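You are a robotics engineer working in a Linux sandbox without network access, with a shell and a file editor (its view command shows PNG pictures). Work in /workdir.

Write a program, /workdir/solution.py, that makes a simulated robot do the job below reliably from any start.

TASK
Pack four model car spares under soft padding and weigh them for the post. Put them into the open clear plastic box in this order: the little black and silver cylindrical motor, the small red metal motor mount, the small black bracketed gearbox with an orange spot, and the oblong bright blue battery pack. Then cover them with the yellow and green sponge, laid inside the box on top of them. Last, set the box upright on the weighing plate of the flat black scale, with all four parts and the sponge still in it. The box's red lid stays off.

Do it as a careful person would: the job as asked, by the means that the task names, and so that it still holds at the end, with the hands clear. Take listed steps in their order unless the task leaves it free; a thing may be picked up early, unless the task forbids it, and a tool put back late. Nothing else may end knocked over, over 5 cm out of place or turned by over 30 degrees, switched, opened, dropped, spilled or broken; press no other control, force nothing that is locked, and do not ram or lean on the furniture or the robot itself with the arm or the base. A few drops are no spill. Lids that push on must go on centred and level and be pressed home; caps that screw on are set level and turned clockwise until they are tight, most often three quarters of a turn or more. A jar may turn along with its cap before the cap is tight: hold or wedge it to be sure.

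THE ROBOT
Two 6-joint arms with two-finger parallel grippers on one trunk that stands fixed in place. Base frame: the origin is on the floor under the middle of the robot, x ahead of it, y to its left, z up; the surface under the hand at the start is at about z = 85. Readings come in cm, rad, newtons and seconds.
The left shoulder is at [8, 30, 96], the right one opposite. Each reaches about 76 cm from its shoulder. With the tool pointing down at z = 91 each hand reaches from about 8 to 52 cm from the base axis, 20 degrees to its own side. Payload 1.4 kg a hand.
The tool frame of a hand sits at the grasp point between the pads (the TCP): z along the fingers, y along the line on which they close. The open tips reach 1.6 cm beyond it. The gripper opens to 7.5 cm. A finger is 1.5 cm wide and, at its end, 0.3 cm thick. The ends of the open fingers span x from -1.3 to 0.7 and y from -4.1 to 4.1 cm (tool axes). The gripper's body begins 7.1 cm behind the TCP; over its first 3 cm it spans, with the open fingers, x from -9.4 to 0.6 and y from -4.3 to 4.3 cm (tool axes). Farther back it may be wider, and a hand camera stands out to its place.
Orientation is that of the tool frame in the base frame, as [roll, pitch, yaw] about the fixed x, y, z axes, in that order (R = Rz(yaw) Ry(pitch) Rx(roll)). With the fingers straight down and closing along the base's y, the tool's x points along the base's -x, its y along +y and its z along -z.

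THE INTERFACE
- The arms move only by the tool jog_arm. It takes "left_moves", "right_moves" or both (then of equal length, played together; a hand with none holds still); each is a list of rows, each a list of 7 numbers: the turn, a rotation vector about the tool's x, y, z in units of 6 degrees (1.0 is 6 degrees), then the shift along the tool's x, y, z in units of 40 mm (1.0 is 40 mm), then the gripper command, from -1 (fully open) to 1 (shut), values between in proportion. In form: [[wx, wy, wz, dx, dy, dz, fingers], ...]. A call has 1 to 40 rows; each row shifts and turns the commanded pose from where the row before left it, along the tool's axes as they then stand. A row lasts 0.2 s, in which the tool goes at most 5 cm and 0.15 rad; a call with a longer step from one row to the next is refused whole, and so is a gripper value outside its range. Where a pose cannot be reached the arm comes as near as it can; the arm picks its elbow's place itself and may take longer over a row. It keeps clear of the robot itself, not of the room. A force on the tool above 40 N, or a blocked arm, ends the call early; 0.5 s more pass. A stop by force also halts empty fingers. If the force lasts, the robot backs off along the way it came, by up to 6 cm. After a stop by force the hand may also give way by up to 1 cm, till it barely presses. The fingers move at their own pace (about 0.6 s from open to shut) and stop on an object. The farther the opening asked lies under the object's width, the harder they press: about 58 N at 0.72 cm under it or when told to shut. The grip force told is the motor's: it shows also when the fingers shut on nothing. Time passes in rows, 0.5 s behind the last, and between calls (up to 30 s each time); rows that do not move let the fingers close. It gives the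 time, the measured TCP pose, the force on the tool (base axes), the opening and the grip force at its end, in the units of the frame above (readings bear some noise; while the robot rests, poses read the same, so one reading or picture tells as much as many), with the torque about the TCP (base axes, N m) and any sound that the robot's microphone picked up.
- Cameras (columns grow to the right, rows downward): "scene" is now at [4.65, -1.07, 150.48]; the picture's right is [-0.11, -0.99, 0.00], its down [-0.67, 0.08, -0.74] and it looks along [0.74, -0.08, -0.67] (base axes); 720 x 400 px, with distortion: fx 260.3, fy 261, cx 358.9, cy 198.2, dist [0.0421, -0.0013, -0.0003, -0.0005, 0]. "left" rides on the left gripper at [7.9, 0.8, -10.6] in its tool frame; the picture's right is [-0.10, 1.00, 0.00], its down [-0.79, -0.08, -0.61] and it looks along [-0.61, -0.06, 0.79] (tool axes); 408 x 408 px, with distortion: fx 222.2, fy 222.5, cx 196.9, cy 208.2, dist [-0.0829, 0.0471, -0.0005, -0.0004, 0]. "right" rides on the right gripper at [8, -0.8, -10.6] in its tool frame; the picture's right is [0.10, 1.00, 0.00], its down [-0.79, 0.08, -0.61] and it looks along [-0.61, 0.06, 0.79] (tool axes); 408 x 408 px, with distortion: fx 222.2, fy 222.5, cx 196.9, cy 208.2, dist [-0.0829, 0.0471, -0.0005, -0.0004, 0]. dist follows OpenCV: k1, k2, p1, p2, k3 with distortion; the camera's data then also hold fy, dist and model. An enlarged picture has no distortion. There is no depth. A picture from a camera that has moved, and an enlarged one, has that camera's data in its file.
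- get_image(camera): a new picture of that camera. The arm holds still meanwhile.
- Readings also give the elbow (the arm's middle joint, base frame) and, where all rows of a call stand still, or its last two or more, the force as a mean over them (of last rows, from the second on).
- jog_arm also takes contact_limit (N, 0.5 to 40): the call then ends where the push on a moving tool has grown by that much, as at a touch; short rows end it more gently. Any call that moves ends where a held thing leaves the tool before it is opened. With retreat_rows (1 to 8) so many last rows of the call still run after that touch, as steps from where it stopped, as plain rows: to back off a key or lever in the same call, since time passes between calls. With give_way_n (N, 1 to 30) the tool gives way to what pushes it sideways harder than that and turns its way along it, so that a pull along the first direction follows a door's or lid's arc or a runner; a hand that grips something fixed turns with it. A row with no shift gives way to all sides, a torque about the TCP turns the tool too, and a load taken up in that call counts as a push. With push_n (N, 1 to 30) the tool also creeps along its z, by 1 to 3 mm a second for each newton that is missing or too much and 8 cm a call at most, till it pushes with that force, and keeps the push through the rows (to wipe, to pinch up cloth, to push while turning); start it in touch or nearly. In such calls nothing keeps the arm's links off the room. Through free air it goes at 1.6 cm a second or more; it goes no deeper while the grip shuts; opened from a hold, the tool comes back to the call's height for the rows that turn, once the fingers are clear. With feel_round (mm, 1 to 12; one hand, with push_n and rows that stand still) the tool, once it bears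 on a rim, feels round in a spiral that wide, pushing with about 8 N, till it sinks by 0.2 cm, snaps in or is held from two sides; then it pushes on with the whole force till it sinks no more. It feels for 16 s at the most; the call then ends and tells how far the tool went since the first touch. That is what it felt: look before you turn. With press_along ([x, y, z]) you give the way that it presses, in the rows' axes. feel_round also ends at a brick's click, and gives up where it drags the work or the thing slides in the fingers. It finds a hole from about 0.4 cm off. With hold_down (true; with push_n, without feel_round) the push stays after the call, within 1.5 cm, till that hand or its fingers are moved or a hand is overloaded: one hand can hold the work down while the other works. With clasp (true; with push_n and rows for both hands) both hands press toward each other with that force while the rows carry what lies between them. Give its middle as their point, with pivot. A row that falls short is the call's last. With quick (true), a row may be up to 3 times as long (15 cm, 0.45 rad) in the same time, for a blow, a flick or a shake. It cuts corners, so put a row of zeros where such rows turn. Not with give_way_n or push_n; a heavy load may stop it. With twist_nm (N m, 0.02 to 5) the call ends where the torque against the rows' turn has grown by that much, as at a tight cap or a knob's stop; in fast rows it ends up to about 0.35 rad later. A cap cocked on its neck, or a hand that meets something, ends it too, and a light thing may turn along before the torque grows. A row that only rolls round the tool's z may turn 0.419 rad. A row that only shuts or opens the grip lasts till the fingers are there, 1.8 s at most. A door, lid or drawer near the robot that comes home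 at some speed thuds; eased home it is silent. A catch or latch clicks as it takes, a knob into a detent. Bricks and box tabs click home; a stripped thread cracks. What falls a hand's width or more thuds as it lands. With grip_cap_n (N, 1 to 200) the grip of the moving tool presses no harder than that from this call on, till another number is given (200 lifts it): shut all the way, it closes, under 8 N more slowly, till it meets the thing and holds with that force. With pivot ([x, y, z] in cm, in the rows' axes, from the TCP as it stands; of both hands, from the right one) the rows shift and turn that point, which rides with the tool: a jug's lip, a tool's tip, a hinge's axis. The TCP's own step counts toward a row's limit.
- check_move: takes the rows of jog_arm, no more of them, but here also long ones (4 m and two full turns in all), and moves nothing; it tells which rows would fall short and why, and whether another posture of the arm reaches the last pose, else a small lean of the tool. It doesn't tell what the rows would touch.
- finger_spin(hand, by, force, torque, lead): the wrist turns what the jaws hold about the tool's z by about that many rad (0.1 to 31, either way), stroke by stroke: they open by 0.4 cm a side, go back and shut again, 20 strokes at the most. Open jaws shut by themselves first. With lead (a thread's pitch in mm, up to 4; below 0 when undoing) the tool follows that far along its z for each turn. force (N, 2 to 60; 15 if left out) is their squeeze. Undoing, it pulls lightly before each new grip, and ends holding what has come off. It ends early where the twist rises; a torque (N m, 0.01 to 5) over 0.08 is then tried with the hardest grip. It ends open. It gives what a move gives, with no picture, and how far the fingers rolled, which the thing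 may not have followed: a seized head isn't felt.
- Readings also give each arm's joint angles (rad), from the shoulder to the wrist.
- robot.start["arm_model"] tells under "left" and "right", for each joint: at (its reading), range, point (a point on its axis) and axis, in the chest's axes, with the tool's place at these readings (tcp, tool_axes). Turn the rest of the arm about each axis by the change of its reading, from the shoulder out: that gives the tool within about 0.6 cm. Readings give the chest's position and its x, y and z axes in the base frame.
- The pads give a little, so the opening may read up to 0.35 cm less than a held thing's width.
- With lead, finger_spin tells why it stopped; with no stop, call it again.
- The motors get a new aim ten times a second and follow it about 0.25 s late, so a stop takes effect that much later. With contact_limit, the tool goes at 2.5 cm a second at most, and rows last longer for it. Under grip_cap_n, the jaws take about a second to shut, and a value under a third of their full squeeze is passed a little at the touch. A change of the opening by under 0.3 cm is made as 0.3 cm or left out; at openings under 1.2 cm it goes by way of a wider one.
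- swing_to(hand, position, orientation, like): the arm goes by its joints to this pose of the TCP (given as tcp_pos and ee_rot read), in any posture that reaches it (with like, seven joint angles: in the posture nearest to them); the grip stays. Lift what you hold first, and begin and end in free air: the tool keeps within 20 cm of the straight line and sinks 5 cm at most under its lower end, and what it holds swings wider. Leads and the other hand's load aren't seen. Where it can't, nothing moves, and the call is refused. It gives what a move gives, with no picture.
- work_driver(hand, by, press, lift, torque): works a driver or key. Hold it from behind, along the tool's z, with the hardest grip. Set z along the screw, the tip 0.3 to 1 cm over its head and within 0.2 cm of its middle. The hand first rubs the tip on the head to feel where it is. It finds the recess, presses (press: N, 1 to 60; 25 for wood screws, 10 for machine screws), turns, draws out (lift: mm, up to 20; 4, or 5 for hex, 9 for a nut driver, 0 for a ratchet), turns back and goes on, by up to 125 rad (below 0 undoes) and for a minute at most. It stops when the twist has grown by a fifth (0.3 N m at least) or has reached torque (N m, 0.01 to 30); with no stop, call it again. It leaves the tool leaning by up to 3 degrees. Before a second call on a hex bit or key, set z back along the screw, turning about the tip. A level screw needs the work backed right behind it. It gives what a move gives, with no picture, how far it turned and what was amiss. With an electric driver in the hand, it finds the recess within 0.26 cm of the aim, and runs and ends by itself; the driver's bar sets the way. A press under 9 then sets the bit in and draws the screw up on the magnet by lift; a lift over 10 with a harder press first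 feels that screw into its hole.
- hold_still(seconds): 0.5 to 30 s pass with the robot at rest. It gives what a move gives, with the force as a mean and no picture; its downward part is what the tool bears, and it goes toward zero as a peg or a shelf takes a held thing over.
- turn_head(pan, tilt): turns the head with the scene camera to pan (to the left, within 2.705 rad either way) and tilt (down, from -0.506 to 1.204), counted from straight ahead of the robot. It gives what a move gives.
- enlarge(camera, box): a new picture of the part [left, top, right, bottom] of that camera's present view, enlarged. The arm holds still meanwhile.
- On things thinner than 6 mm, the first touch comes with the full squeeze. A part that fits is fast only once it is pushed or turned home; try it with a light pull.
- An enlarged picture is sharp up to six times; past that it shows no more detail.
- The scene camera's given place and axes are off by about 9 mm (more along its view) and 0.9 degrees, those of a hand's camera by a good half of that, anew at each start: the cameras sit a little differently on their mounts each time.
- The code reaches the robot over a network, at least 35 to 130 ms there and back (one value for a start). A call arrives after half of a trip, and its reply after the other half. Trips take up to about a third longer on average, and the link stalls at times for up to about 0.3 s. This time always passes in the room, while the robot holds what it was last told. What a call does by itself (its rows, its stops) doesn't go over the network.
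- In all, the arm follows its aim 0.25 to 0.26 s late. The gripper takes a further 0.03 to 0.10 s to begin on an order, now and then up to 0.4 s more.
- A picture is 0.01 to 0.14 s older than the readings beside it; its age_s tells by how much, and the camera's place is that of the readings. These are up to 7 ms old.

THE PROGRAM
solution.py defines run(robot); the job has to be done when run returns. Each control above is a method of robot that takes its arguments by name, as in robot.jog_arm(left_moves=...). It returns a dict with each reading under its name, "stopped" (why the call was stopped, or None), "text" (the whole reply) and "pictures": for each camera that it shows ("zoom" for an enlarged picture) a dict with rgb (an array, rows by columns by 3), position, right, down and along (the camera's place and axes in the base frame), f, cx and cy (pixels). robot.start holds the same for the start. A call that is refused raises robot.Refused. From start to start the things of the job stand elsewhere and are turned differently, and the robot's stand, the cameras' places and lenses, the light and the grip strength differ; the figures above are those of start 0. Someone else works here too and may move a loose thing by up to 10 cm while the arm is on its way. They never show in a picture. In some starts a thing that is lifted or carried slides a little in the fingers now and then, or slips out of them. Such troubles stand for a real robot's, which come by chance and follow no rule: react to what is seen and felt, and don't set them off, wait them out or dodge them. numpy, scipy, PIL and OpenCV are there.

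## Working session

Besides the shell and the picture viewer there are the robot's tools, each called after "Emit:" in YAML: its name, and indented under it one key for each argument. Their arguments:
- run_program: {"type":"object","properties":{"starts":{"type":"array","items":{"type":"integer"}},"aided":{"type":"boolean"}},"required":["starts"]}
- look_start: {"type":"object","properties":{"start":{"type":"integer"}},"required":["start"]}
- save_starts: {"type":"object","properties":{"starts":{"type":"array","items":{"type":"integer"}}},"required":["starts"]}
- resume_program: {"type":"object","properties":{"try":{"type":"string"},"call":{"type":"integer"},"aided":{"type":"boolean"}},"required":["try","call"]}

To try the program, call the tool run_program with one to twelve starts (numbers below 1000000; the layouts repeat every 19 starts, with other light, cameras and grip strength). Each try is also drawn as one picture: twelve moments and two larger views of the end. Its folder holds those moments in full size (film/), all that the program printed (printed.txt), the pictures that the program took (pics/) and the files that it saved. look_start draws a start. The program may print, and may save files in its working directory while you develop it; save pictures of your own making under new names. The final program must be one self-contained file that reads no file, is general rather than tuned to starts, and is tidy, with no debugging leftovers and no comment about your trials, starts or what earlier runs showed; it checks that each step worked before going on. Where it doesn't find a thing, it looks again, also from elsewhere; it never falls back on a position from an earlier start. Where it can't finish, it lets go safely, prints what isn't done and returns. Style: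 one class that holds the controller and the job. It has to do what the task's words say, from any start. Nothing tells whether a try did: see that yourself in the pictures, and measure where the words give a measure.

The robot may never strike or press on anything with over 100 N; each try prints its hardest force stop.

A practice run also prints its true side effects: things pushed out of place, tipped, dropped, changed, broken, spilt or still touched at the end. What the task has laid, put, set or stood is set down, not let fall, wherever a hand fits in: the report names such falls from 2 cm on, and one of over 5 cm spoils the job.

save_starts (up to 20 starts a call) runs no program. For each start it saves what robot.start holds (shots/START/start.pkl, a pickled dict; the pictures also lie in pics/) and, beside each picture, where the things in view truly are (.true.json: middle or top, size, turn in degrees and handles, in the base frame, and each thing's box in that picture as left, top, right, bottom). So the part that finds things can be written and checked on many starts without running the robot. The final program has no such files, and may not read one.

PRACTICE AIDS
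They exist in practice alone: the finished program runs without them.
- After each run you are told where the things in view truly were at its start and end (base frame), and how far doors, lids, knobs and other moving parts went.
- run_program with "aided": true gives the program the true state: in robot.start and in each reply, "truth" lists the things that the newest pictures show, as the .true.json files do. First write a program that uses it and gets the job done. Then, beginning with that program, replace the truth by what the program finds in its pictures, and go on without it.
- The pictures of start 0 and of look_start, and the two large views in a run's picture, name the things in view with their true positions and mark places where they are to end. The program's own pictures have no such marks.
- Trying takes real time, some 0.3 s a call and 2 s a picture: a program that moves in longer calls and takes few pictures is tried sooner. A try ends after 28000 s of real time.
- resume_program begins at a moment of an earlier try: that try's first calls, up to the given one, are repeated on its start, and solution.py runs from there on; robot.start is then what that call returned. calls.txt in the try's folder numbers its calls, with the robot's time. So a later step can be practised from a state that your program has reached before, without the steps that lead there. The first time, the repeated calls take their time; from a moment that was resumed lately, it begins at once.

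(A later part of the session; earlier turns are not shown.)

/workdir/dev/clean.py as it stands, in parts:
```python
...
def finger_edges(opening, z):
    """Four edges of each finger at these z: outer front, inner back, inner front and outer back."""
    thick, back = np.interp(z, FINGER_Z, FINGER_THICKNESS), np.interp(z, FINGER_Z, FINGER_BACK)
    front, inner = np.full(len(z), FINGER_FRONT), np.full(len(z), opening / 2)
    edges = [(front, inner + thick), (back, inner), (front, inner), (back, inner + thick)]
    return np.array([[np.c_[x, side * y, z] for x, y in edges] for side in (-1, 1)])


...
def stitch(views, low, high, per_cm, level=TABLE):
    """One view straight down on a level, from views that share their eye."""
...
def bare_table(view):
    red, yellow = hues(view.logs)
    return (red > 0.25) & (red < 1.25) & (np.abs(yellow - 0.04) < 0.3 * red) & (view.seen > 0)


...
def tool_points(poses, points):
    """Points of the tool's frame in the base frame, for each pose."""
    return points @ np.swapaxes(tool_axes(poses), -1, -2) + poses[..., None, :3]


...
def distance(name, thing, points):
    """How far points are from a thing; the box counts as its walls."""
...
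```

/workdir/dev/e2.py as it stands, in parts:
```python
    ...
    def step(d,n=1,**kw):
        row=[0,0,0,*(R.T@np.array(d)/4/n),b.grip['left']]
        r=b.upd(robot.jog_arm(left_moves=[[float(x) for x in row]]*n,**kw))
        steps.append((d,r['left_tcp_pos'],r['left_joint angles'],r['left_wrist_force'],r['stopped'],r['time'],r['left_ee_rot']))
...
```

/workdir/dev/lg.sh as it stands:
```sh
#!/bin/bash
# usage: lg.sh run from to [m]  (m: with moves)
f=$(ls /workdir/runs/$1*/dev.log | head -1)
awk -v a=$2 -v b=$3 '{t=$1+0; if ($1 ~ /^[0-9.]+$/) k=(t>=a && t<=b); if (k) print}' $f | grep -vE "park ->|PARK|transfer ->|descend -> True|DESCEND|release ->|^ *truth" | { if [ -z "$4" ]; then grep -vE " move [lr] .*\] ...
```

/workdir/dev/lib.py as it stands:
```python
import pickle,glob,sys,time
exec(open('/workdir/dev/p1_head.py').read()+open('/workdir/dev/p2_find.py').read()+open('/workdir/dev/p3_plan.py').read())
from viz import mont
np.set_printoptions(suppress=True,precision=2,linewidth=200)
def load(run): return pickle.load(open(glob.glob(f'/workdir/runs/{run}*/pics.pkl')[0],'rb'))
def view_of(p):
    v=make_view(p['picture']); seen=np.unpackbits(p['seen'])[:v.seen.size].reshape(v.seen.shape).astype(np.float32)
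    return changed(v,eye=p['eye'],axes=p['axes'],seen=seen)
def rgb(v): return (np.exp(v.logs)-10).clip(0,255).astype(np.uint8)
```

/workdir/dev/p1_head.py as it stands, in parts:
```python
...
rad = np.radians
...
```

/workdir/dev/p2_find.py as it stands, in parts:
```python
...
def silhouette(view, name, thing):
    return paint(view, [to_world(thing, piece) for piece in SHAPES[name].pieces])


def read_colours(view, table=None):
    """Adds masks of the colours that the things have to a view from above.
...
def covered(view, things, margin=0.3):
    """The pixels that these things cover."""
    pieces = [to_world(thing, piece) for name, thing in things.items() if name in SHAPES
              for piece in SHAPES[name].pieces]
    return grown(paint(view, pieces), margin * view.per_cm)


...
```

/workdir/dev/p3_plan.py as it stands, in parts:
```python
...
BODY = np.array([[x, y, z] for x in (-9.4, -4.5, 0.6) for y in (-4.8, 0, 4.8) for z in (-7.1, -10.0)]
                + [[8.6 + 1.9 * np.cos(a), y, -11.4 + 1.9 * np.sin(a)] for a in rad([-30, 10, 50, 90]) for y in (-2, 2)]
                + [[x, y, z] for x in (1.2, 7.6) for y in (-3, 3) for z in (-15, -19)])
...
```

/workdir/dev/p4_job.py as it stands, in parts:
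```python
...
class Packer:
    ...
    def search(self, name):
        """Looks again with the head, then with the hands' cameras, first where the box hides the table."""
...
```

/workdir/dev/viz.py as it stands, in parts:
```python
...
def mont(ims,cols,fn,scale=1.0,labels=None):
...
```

```bash
cd /workdir/dev; F='pic |fit_box|find_scale|find_sponge|register|bias|viewpoint'; W=210 ./lg.sh 013_start27 58 90 m | grep -vE "$F" | head -22; echo; W=210 ./lg.sh 013_start30 54 80 m | grep -vE "$F" | head -16; echo;  W=210 ./lg.sh 013_start71 60 108 m | grep -vE "$F| 97.50 | 101.00 " | head -30
```

```text
 59.1 move l [36.27 13.10 97.50 | 365 25 0] err [-0.17 0.13 0.55] [-0.2 0.5 0.4] w3.81 F [1. 0. 1.] 
 60.1 move l [36.27 13.10 94.61 | 365 25 0] err [0.15 0.09 0.19] [0.2 0.6 0. ] w3.81 F [-0. -1. 2.] 
 60.1 fit_small motor -> (38.78,13.32 y95 s0.57 sh0.38)
 60.1 refit motor OK
 63.7 move l [37.53 13.21 89.61 | 365 25 0] err [ 0. -0.02 -0.07] [ 0.2 -0.2 -0.1] w3.81 F [ 0. -1. 2.] 
 64.9 move l [37.88 13.24 88.21 | 365 25 0] err [ 0.09 -0.18 0.07] [-0.1 0.2 -0.3] w3.81 F [-1. -1. 2.] 
 66.1 move l [38.24 13.27 86.81 | 365 25 0] err [-0.13 -0.06 0.11] [-0.1 0. -0.1] w3.81 F [-1. -1. 5.] 
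 68.8 fingers 0.0 {'grip_cap_n': 25.0} -> w1.53 grip 21.7 pose [38.26 13.18 86.95 | 5 25 -1] F [-3. 1. 3.] 
 70.0 move l [38.65 12.97 88.97 | 6 28 -2] err [-0.29 0.11 -1.15] [-0.4 -1.4 1.2] w1.53 F [ 3. -2. -2.] 
 71.6 move l [36.27 13.10 94.61 | 365 25 0] err [-0.11 0.4 -0.24] [-0.1 -0.2 0.4] w1.53 F [ 2. -2. -2.] 
 71.6 pick -> True
 71.6 PUT left
 71.6 AIM_AT_BOX left
 74.8 move l [38.95 -6.76 94.90 | 0 25 -1] err [ 0.22 -0.24 1.04] [ 0.1 0.9 -0.9] w1.59 F [-5. 8. -4.] 
 75.6 move l [38.95 -6.76 94.90 | 0 25 -1] err [ 0.31 -0.28 1.13] [ 0.3 1. -1.1] w0.00 F [ 3. -3. 2.] stopped in row 1 (left hand): the held thing left the tool; the commanded pose is now the measured one
 75.6 aim_at_box -> None
 75.6 PUT_ASIDE left [38.26 13.18 86.95 | 5 25 -1]
 75.6 put_aside -> None
 75.6 put -> None
 77.0 move l [39.26 -7.03 97.50 | 0 26 -2] err [-0.07 0.08 0.61] [ 0.3 0.5 -0.7] w7.47 F [0. 1. 1.] 
 83.8 move l [22.00 55.00 101.00 | 57 10 0] err [ 0.38 -0.01 0.34] [-0.4 0.4 1.1] w7.47 F [4. 4. 2.] 
 83.8 survey box:(40.07,-9.84 y-90 s0.75) scale:(56.03,-9.63 y1 s0.98) sponge:(43.92,-33.74 y117 s0.93) battery:(48.48,13.98 y78 s0.94 sh0.31) gearbox:(49.31,19.03 y-140 s0.67 sh0.02) mount:(40.43,1.99 y35 s0.8

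 56.8 move l [41.72 14.81 89.61 | -90 25 0] err [0.17 0.08 0.19] [-0.6 0.1 0.4] w3.80 F [-0. -0. 2.] 
 58.1 move l [41.72 14.45 88.21 | -90 25 0] err [ 0.02 -0.15 0.18] [0. 0.2 0.1] w3.80 F [1. 0. 1.] 
 59.4 move l [41.72 14.10 86.81 | -90 25 0] err [-0.14 -0.02 0.03] [ 0.2 0.1 -0.3] w3.80 F [-0. 1. 3.] 
 62.0 fingers 0.0 {'grip_cap_n': 25.0} -> w0.00 grip 0.3 pose [41.74 14.02 86.79 | -90 25 0] F [3. 0. 2.] 
 63.8 fingers 3.8000000000000003 {} -> w3.78 grip 0.0 pose [40.63 14.05 86.96 | -89 25 -3] F [-1. 1. 4.] 
 65.0 move l [41.02 13.88 88.97 | -90 26 0] err [ 0.55 -0.1 -1.14] [-0.4 -0.4 0.6] w3.80 F [-0. 1. -1.] 
 66.4 move l [41.72 16.08 94.61 | -90 25 0] err [-0.34 0.14 -0.23] [ 0.2 -0.1 -0. ] w3.80 F [-4. 0. -4.] 
 66.4 pick -> False
 67.5 move l [41.38 16.21 97.50 | -90 25 -0] err [ 0.13 -0.06 -0.11] [-0.1 0.1 0.1] w7.50 F [-1. -0. -2.] 
 74.1 move l [22.00 55.00 101.00 | 57 10 0] err [ 0.3 -0.1 0.48] [-0.7 0.3 -0.9] w7.50 F [-1. -3. -4.] 
 74.1 fit_small motor -> (43.80,8.20 y-180 s0.69 sh0.25)
 74.1 fit_small gearbox -> (44.20,8.25 y100 s0.59 sh0.24)
 74.1 survey box:(45.23,-4.95 y-90 s0.68) scale:(61.02,-4.98 y0 s0.98) sponge:(51.49,-28.91 y90 s0.97) gearbox:(68.28,16.81 y-2 s0.75 sh0.03) battery:(47.48,12.22 y158 s0.94 sh0.35) motor:(43.80,8.20 y-180 s0.6
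 74.1 IS_PLACED motor None
 74.1 is_placed -> False
 74.1 plan_transfer motor -> <cost 0.0 [43.80 8.74 86.81 | -90 25 0] left>

 63.4 move l [42.29 15.82 94.55 | 292 35 0] err [ 0.13 -0.16 0.25] [-0.8 0.3 0.8] w3.81 F [-6. 2. -1.] 
 63.4 fit_small motor -> (43.51,12.68 y22 s0.32 sh0.63)
 63.4 refit motor MOVED
 63.4 pick -> False
 70.5 fit_small motor -> (43.57,12.63 y20 s0.70 sh0.39)
 70.5 fit_small gearbox -> (43.72,12.73 y-67 s0.57 sh0.39)
 70.5 survey box:(54.96,-9.00 y-53 s0.78) scale:(67.87,4.42 y46 s0.95) sponge:(76.99,-24.71 y68 s0.93) motor:(43.57,12.63 y20 s0.70 sh0.39) battery:(48.02,16.23 y12 s0.94 sh0.25) gearbox:(47.06,8.52 y140 s0.67 
 70.5 IS_PLACED motor None
 70.5 is_placed -> False
 70.5 plan_transfer motor -> <cost 3.2 [43.31 13.34 86.75 | 290 35 0] left>
 70.5 PICK motor <cost 3.2 [43.31 13.34 86.75 | 290 35 0] left>
 85.5 move l [42.39 15.87 94.55 | 290 35 0] err [ 0.38 -0.35 0.41] [-0.7 0.5 0.7] w3.81 F [4. 1. 2.] 
 85.5 fit_small motor -> (43.52,12.68 y20 s0.33 sh0.60)
 85.5 refit motor OK
 88.9 move l [42.93 14.30 89.55 | 290 35 0] err [-0.16 0.15 -0.06] [-0.5 0.5 -0.1] w3.81 F [1. 1. 2.] 
 90.1 move l [43.10 13.85 88.15 | 290 35 0] err [-0.15 -0. -0.11] [ 0.3 -0.2 -0.8] w3.81 F [2. 1. 1.] 
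 91.2 move l [43.26 13.39 86.75 | 290 35 0] err [ 0.13 -0.06 0.13] [-0.1 0. 0.4] w3.81 F [-1. 1. 1.] 
 94.0 fingers 0.0 {'grip_cap_n': 25.0} -> w0.00 grip 35.9 pose [43.29 13.24 86.72 | -70 35 0] F [1. 0. 0.] 
 95.5 fingers 3.8000000000000003 {} -> w3.81 grip 0.1 pose [43.33 13.22 86.72 | -70 35 0] F [0. 1. 1.] 
 96.7 move l [43.70 13.05 88.73 | -71 37 3] err [-0.08 0.19 -0.87] [ 0.6 -0.8 -0.9] w3.81 F [ 3. -1. -1.] 
 98.1 move l [42.34 15.92 94.55 | 290 35 0] err [-0.2 -0.07 -0.29] [ 0.1 -0.2 0.1] w3.81 F [-1. -2. -2.] 
 98.1 pick -> False
 104.8 fit_small motor -> (38.78,7.68 y12 s0.72 sh0.34)
 104.8 fit_small gearbox -> (38.93,7.68 y-80 s0.60 sh0.34)
 104.8 survey box:(54.96,-9.00 y-53 s0.77) scale:(67.99,4.42 y46 s0.95) sponge:(77.01,-24.71 y68 s0.93) motor:(38.78,7.68 y12 s0.72 sh0.34) battery:(48.02,16.23 y12 s0.94 sh0.25) gearbox:(47.06,8.52 y140 s0.67 
 104.8 IS_PLACED motor None
 104.8 is_placed -> False
 104.8 plan_transfer motor -> <cost 0.0 [38.92 7.04 86.79 | 102 30 0] right>
 104.8 PICK motor <cost 0.0 [38.92 7.04 86.79 | 102 30 0] right>
```

```bash
cd /workdir/dev; python - <<'E'
from lib import *
ims=[];labs=[]
for run,idx in (('013_start28',0),('013_start71',0),('013_start23',0)):
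    P=load(run); p=[p for p in P if p['tag'].startswith('look')][idx]
    v=view_of(p); th=p['things']; near=th['motor'].at
    im=p['picture']['rgb'].copy(); ims.append(im); labs.append(run)
    reach=5.6
    view = read_colours(stitch([v], near[:2] - reach, near[:2] + reach, 20), p['table'])
    others = {key: th[key] for key in ("box", "scale", "sponge") if key in th}
    mask=view.grey|view.vivid; visible = view.known & (~covered(view, others, 0.15) | mask & ~view.grey)
    a=cv2.resize(rgb(view),(408,408)); ims.append(a); labs.append('')
    m=np.dstack([mask*255,visible*100,silhouette(view,'motor',th['motor'])*255]).astype(np.uint8); ims.append(cv2.resize(m,(408,408))); labs.append('')
mont(ims,3,'/tmp/a.png',0.8,labs)
E
```

```text
(no output)
```

View /tmp/a.png

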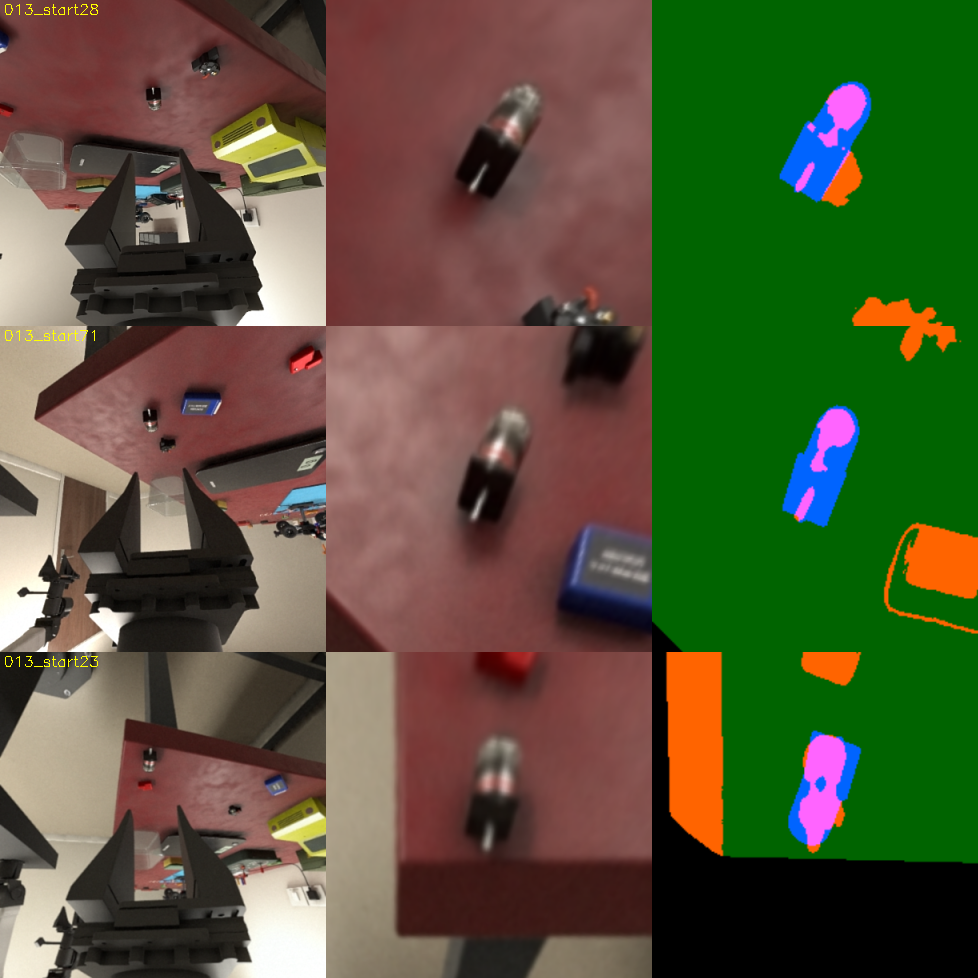

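```bash
cd /workdir/dev; python - <<'E'
from lib import *
ims=[];labs=[]
for d in sorted(glob.glob('/workdir/runs/01[0-3]*/pics.pkl')):
    run=d.split('/')[3]
    for p in load(run):
        if p['tag'].endswith('H') and p['step']=='motor':
            im=p['picture']['rgb']; l=p['tag'][4]=='l'
            ims.append(np.clip(im[135:215,160:240].astype(float)*1.3,0,255).astype(np.uint8)); labs.append(run[:3]+run[9:]+p['tag'][4]); break
ims=[cv2.resize(i,(240,240),interpolation=cv2.INTER_CUBIC) for i in ims]
mont(ims,5,'/tmp/a.png',1,labs)
E
sed -n 28,36p ../runs/013_start23/calls.txt | cut -c1-200
```

```text
28 42.8 s enlarge
29 49.6 s jog_arm
30 50.6 s jog_arm
31 50.7 s get_image
32 54.2 s jog_arm
33 55.3 s jog_arm
34 56.5 s jog_arm
35 59.1 s jog_arm
36 60.2 s jog_arm
```

View /tmp/a.png

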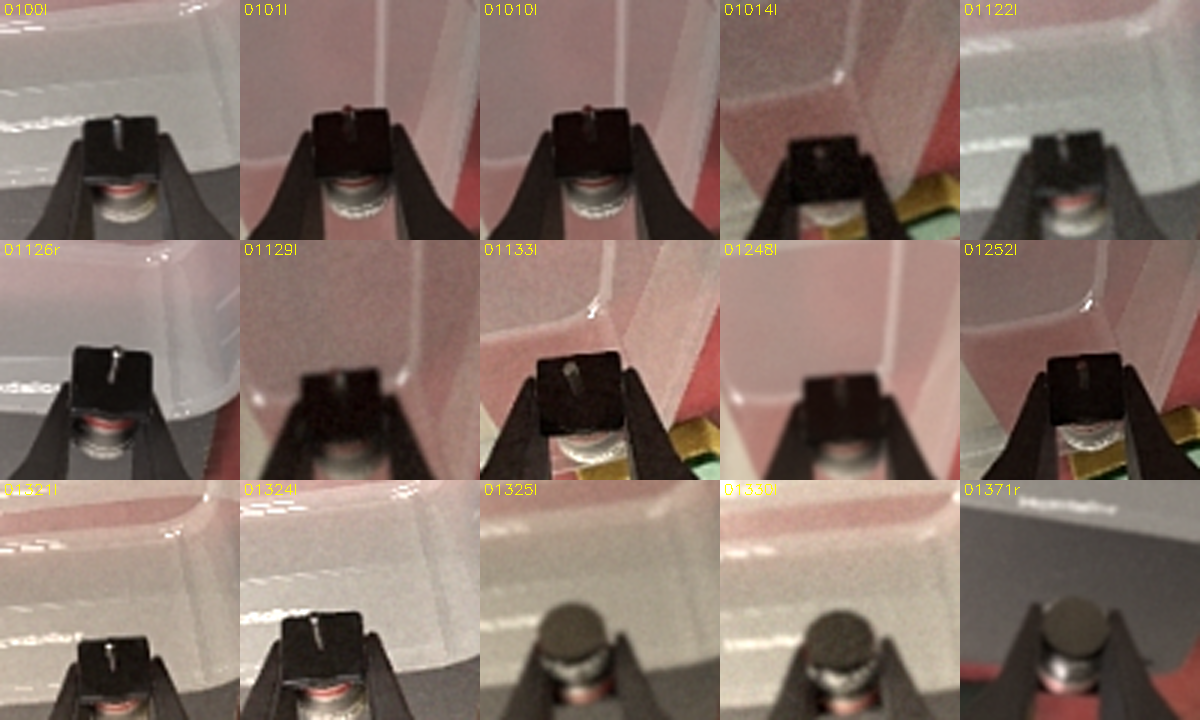

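```bash
cd /workdir/dev; grep -h "plan_transfer sponge" ../runs/013*/dev.log | grep cost | cut -c1-110; grep -E "survey|plan_drag|plan_transfer|fit_small" ../runs/013_start71/dev.log | awk '$1>340' | sed -E 's/,85\.0//g; s/scale:[^)]*\)//; s/ +/ /g' | cut -c1-130 | grep -v "sponge -> None"; grep -E "fit_small|plan_drag| pic " ../runs/013_start23/dev.log | awk '$1>73 && $1<100'|cut -c1-120; W=200 ./lg.sh 013_start71 326 337 m | grep -E "move|RELEASE|fingers"
```

```text
 265.6     plan_transfer sponge -> <cost 2.2 [50.66 -22.60 88.26 | 315 25 0] right> 0.2s
 253.1     plan_transfer sponge -> <cost 2.2 [52.74 -30.04 88.26 | 416 25 0] right> 0.4s
 268.3     plan_transfer sponge -> <cost 2.2 [49.13 -29.57 88.26 | 316 25 0] right> 0.3s
 257.9     plan_transfer sponge -> <cost 2.2 [43.67 -33.25 88.26 | 297 25 0] right> 0.3s
 307.3     plan_transfer sponge -> <cost 4.9 [51.33 -28.48 88.41 | 270 20 6] right> 0.2s
 353.8 survey box:(53.18,-7.36 y-49 s0.74) sponge:(76.99,-24.72 y66 s0.93) 
 353.8 plan_drag sponge -> <cost 7.8 [76.61 -26.83 89.13 | 89 26 -59] right> 1.5s
 386.5 survey box:(53.18,-7.36 y-49 s0.74) sponge:(68.35,-19.03 y61 s0.92) 
 386.5 plan_drag sponge -> <cost 4.9 [67.43 -20.74 89.38 | 10 45 0] right> 3.4s
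 386.5 plan_transfer box -> <cost 2.2 [47.79 -1.86 90.37 | 44 25 -5] right> 4.7s
 437.5 survey box:(44.25,4.38 y-49 s0.80) sponge:(68.35,-19.03 y61 s0.92) 
 437.5 plan_drag sponge -> <cost 3.5 [68.64 -19.93 89.31 | 10 50 0] right> 3.2s
 469.0 survey box:(44.25,4.38 y-49 s0.81) sponge:(61.35,-12.20 y45 s0.94) 
 469.0 plan_drag sponge -> <cost 2.1 [61.64 -13.51 89.47 | 18 38 0] right> 4.0s
 500.4 survey box:(44.25,4.38 y-49 s0.82) sponge:(59.82,-11.62 y44 s0.94) 
 500.4 plan_drag sponge -> <cost 2.8 [61.06 -12.05 89.47 | 19 38 -0] right> 2.9s
 528.7 survey box:(44.25,4.38 y-49 s0.81) sponge:(57.73,-11.22 y44 s0.94) 
 528.7 plan_drag sponge -> <cost 2.4 [58.56 -11.08 89.52 | 20 32 0] right> 3.1s
 557.7 survey box:(44.25,4.38 y-49 s0.81) sponge:(56.73,-10.02 y45 s0.94) 
 557.7 plan_drag sponge -> <cost 2.0 [56.01 -8.25 89.54 | 21 30 0] right> 3.5s
 587.6 survey box:(44.25,4.38 y-49 s0.81) sponge:(57.32,-10.51 y44 s0.94) 
 587.6 plan_drag sponge -> <cost 2.2 [57.22 -11.29 89.54 | 21 30 0] right> 3.7s
 618.6 survey box:(44.25,4.38 y-49 s0.81) sponge:(55.62,-9.08 y42 s0.94) 
 618.6 plan_drag sponge -> <cost 2.7 [55.57 -9.87 89.55 | 23 28 0] right> 3.3s
 647.0 survey box:(44.25,4.38 y-49 s0.79) sponge:(54.15,-7.75 y40 s0.94) 
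 647.0 plan_drag sponge -> <cost 3.0 [55.12 -7.70 89.55 | 25 28 -0] right> 3.4s
 676.6 survey box:(44.25,4.38 y-49 s0.79) sponge:(52.08,-6.42 y47 s0.93) 
  73.2     pic 12 zoom100
  73.2     pic 13 zoom36
  73.2     pic 14 zoom100
  80.9     pic 15 lookl
  93.1     pic 16 lookr
  93.1     fit_small motor -> (62.34,-20.25,85.0 y-123 s0.71 sh0.00) 0.1s
  98.8     plan_drag motor -> <cost 10.0 [62.29 -20.17 87.78 | 80 -0 -28] right> 4.2s
 331.4 fingers 7.5 {} -> w2.74 grip 0.1 pose [54.63 -8.89 95.58 | -68 48 12] F [ 8. -6. -1.] 
 334.1 move l [56.96 -11.36 87.57 | 293 47 12] err [-1.33 1.6 4.19] [ 0.1 -0.4 -0.4] w2.77 F [ 8. -7. 1.] stopped in row 6 (left hand): the force on the tool changed by as much as was asked; the comma
 335.7 fingers 2.0999999999999996 {} -> w2.07 grip 0.1 pose [55.68 -9.92 91.81 | -67 47 12] F [ 7. -5. 1.] 
```

```bash
cd /workdir/dev; cat > /tmp/c.py <<'E'
import sys; sys.path.insert(0,'/workdir/dev')
from lib import *
P=load('013_start23'); ims=[]
for i in (16,):
    p=P[i]; v=view_of(p); near=np.array([62.3,-20.2,85]); view=read_colours(stitch([v],near[:2]-10,near[:2]+10,20),p['table'])
    ims+=[p['picture']['rgb'],rgb(view),np.dstack([view.grey*255,view.sponge*155,covered(view,{k:t for k,t in p['things'].items()})*255]).astype(np.uint8)]
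mont(ims,3,'/tmp/a.png',0.8,['']*3)
# darkness statistics round true parts in hand views
N={'motor': 'brushless motor', 'mount': 'motor mount', 'gearbox': 'small bracketed gearbox', 'battery': 'small battery pack'}
ims=[];labs=[]
for run in ('013_start28','013_start71','013_start21','013_start24','013_start25','013_start27','012_start48','011_start22'):
  for name in ('motor','gearbox'):
    L=[p for p in load(run) if p['tag'] in('lookl','lookr') and p['step']==name and name in p['things']]
    if not L: continue
    p=L[0]; near=p['things'][name].at
    view=read_colours(stitch([view_of(p)],near[:2]-3.5,near[:2]+3.5,20),p['table'])
    bare=bare_table(view); d=view.logs[...,0]-np.median(view.logs[...,0][bare])
    ims.append(rgb(view)); labs.append(run[9:])
    ims.append(np.dstack([(d<-0.5)*100+(d<-0.7)*80+(d<-0.9)*75,view.grey*200,view.vivid*255]).astype(np.uint8)); labs.append('')
mont(ims,8,'/tmp/b.png',1.1,labs)
E
python /tmp/c.py
```

```text
(no output)
```

View /tmp/a.png

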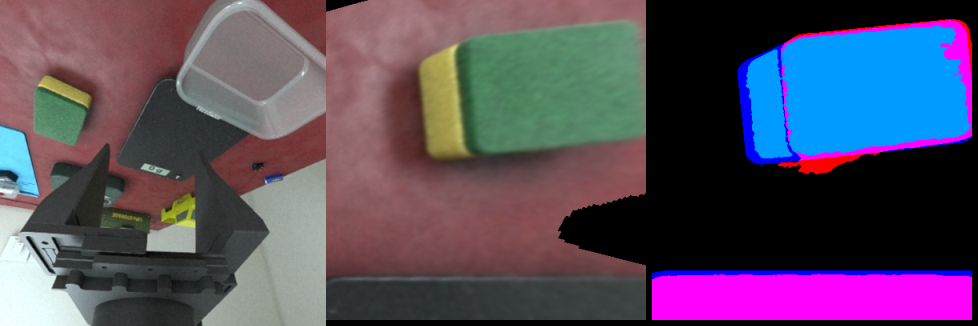

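View /tmp/b.png

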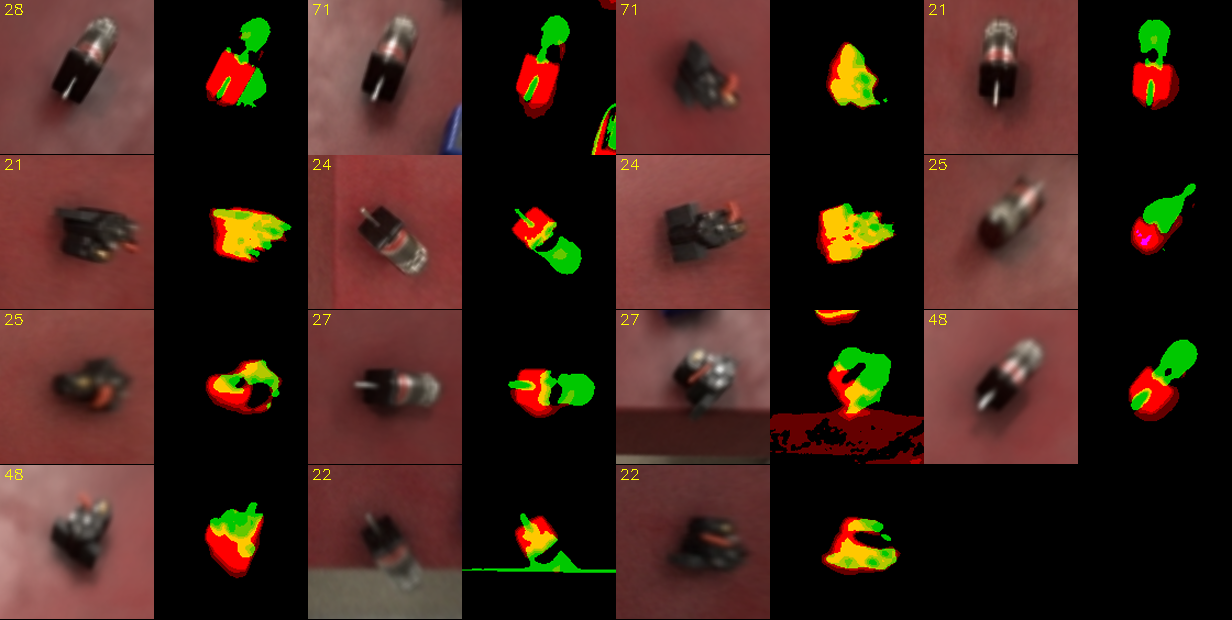

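```bash
cd /workdir/dev; cat > t21.py <<'E'
from lib import *
import re
for d in sorted(glob.glob(f'/workdir/runs/{sys.argv[1]}*/dev.log')):
    L=open(d).read().split('\n'); out=[]
    for i,l in enumerate(L):
        if 'TRANSFER' in l: step=l.split()[-1]
        m=re.search(r'fit_box 1.50 -> \(([-\d.]+),([-\d.]+),([-\d.]+) y([-\d]+)',l)
        if m: box=Record(at=np.array([*map(float,m.groups()[:3])]),yaw=rad(float(m.group(4))))
        if 'plan_transfer' in l and 'cost' in l: cost=re.search(r'cost ([\d.]+)',l).group(1); what=l.split()[2]
        if ' RELEASE' in l and what!='box':
            v=np.array([*map(float,re.findall(r'-?[\d.]+',l.split('[')[1]))]); v[3:]=rad(v[3:]); op=float(L[i+1].split()[2]); w=float(re.search(r'w([\d.]+)',L[i+1]).group(1))
            e=finger_edges(op,np.linspace(1.6,-6.5,33)).reshape(2,-1,3)
            c=[distance('box',box,tool_points(v,f)).min() for f in e]; b=distance('box',box,tool_points(v,BODY)).min()
            s=[x for x in L[i:] if ' survey ' in x][0]; m=re.search(r'box:\(([-\d.]+),([-\d.]+)',s); mv=np.hypot(float(m.group(1))-box.at[0],float(m.group(2))-box.at[1]) if m else -1
            out.append('%s c%s %.1f/%.1f mv%.1f'%(step[:3],cost,*c,mv))
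    print(d.split('/')[3],' | '.join(out))
E
python t21.py 01[23]; W=200 ./lg.sh 013_start71 316 346 m | grep -E "move|RELEASE|fingers" | cut -c1-120
```

```text
012_start48 mot c0.8 0.7/0.4 mv0.1 | mou c0.9 0.5/0.7 mv0.2 | gea c2.4 0.4/0.4 mv0.1 | bat c2.5 0.2/0.3 mv0.3 | spo c5.2 0.2/0.4 mv0.3
012_start52 mot c3.1 0.1/0.3 mv0.7 | mou c3.4 0.5/0.3 mv1.0 | gea c2.9 0.6/0.6 mv0.5 | bat c5.7 0.1/0.2 mv0.5 | spo c8.8 0.7/0.1 mv0.2
013_start21 mot c0.0 0.6/0.6 mv0.2 | mou c0.6 0.7/0.6 mv0.1 | gea c0.8 0.7/0.7 mv0.2 | bat c3.5 0.6/1.3 mv0.1 | spo c2.2 0.2/0.2 mv0.2
013_start23 
013_start24 mot c0.0 0.6/0.6 mv0.2 | mou c0.6 0.6/0.5 mv0.1 | gea c1.2 0.7/1.1 mv0.1 | bat c2.5 1.3/1.1 mv0.1 | spo c2.2 0.2/0.2 mv0.2
013_start25 mot c0.0 0.6/0.6 mv0.1 | mou c2.0 0.6/0.4 mv0.3 | gea c1.1 0.7/0.7 mv0.0 | bat c1.6 0.5/1.3 mv0.0 | spo c2.2 0.2/0.2 mv1.5
013_start27 mou c1.0 0.5/0.7 mv0.4 | gea c0.6 0.8/0.8 mv0.1 | bat c1.5 0.5/0.8 mv0.2 | spo c2.2 0.2/0.2 mv0.0
013_start28 
013_start30 mot c0.0 0.7/0.7 mv0.1 | mou c2.8 0.6/0.2 mv0.8 | gea c1.9 0.7/0.7 mv0.1 | bat c1.2 0.7/1.0 mv0.0 | spo c4.9 0.2/0.2 mv0.2
013_start71 mot c0.0 0.8/0.9 mv0.2 | mou c4.9 -0.0/0.1 mv0.7 | gea c1.7 0.7/0.9 mv0.1 | bat c7.9 0.1/0.2 mv2.0
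 316.8 move l [56.12 -10.31 90.57 | 293 47 12] err [-0.03 0.02 -0. ] [0.2 0.1 0.3] w2.21 F [-6. 6. 0.] 
 318.2 move l [56.57 -10.87 88.97 | 293 47 12] err [-0.17 0.15 -0.16] [ 0.2 -0.5 -0.2] w2.21 F [ 1. 2. -0.] 
 319.4 move l [56.96 -11.36 87.57 | 293 47 12] err [-0.01 0.04 -0. ] [ 0.3 -0.1 -0.1] w2.21 F [-10. 7. -1.] 
 319.4 RELEASE left [56.96 -11.36 87.57 | 293 47 12]
 320.9 fingers 2.8 {} -> w2.66 grip 0.0 pose [56.99 -11.35 87.62 | -67 47 12] F [1. 0. 1.] 
 322.1 move l [57.17 -11.49 89.62 | -68 49 13] err [-0.19 0.16 -1.91] [ 1.2 -1.6 -1.6] w2.69 F [-3. 2. -3.] 
 323.3 move l [57.15 -11.47 89.71 | -68 49 13] err [-0.29 0.18 -1.33] [ 0.9 -1.5 -1.3] w2.69 F [ 1. -1. -2.] 
 325.2 move l [54.89 -8.77 94.97 | 293 47 12] err [-0.07 -0.36 0.65] [-0.6 1.4 0.6] w2.69 F [ 7. -6. -0.] 
 331.4 fingers 7.5 {} -> w2.74 grip 0.1 pose [54.63 -8.89 95.58 | -68 48 12] F [ 8. -6. -1.] 
 334.1 move l [56.96 -11.36 87.57 | 293 47 12] err [-1.33 1.6 4.19] [ 0.1 -0.4 -0.4] w2.77 F [ 8. -7. 1.] stopped in row
 335.7 fingers 2.0999999999999996 {} -> w2.07 grip 0.1 pose [55.68 -9.92 91.81 | -67 47 12] F [ 7. -5. 1.] 
 337.1 move l [56.63 -10.94 88.77 | 293 47 12] err [-0.07 0.21 1.34] [-0.5 0.6 0.4] w2.07 F [-8. 5. -0.] 
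 338.0 move l [56.63 -10.94 88.77 | 293 47 12] err [ 0.19 -0.01 0.19] [ 0. 0.1 -0. ] w2.07 F [-9. 7. -0.] 
 339.6 fingers 2.8 {} -> w2.77 grip 0.0 pose [56.81 -10.97 88.98 | -67 47 12] F [-6. 4. -1.] 
 340.7 move l [56.96 -11.09 90.98 | -68 49 13] err [-0.02 0.06 -1.85] [ 0.9 -1.1 -0.9] w2.77 F [ 4. -4. -2.] 
 341.9 move l [57.07 -11.14 91.13 | -68 49 13] err [ 0.05 -0.03 -0.21] [ 0. -0.2 0. ] w2.77 F [12. -7. -1.] 
 343.5 move l [54.89 -8.77 94.97 | 293 47 12] err [ 0.01 -0.39 0.14] [-0.2 0.9 0.3] w2.77 F [ 5. -4. -1.] 
 345.2 fingers 7.5 {} -> w7.50 grip 0.0 pose [54.89 -9.15 95.35 | -67 48 12] F [ 6. -5. -0.] 
 346.0 move l [54.89 -9.15 97.50 | -67 48 12] err [-0.22 0.09 0.03] [ 0. -0.2 -0.1] w7.50 F [-6. 5. -3.] 
```

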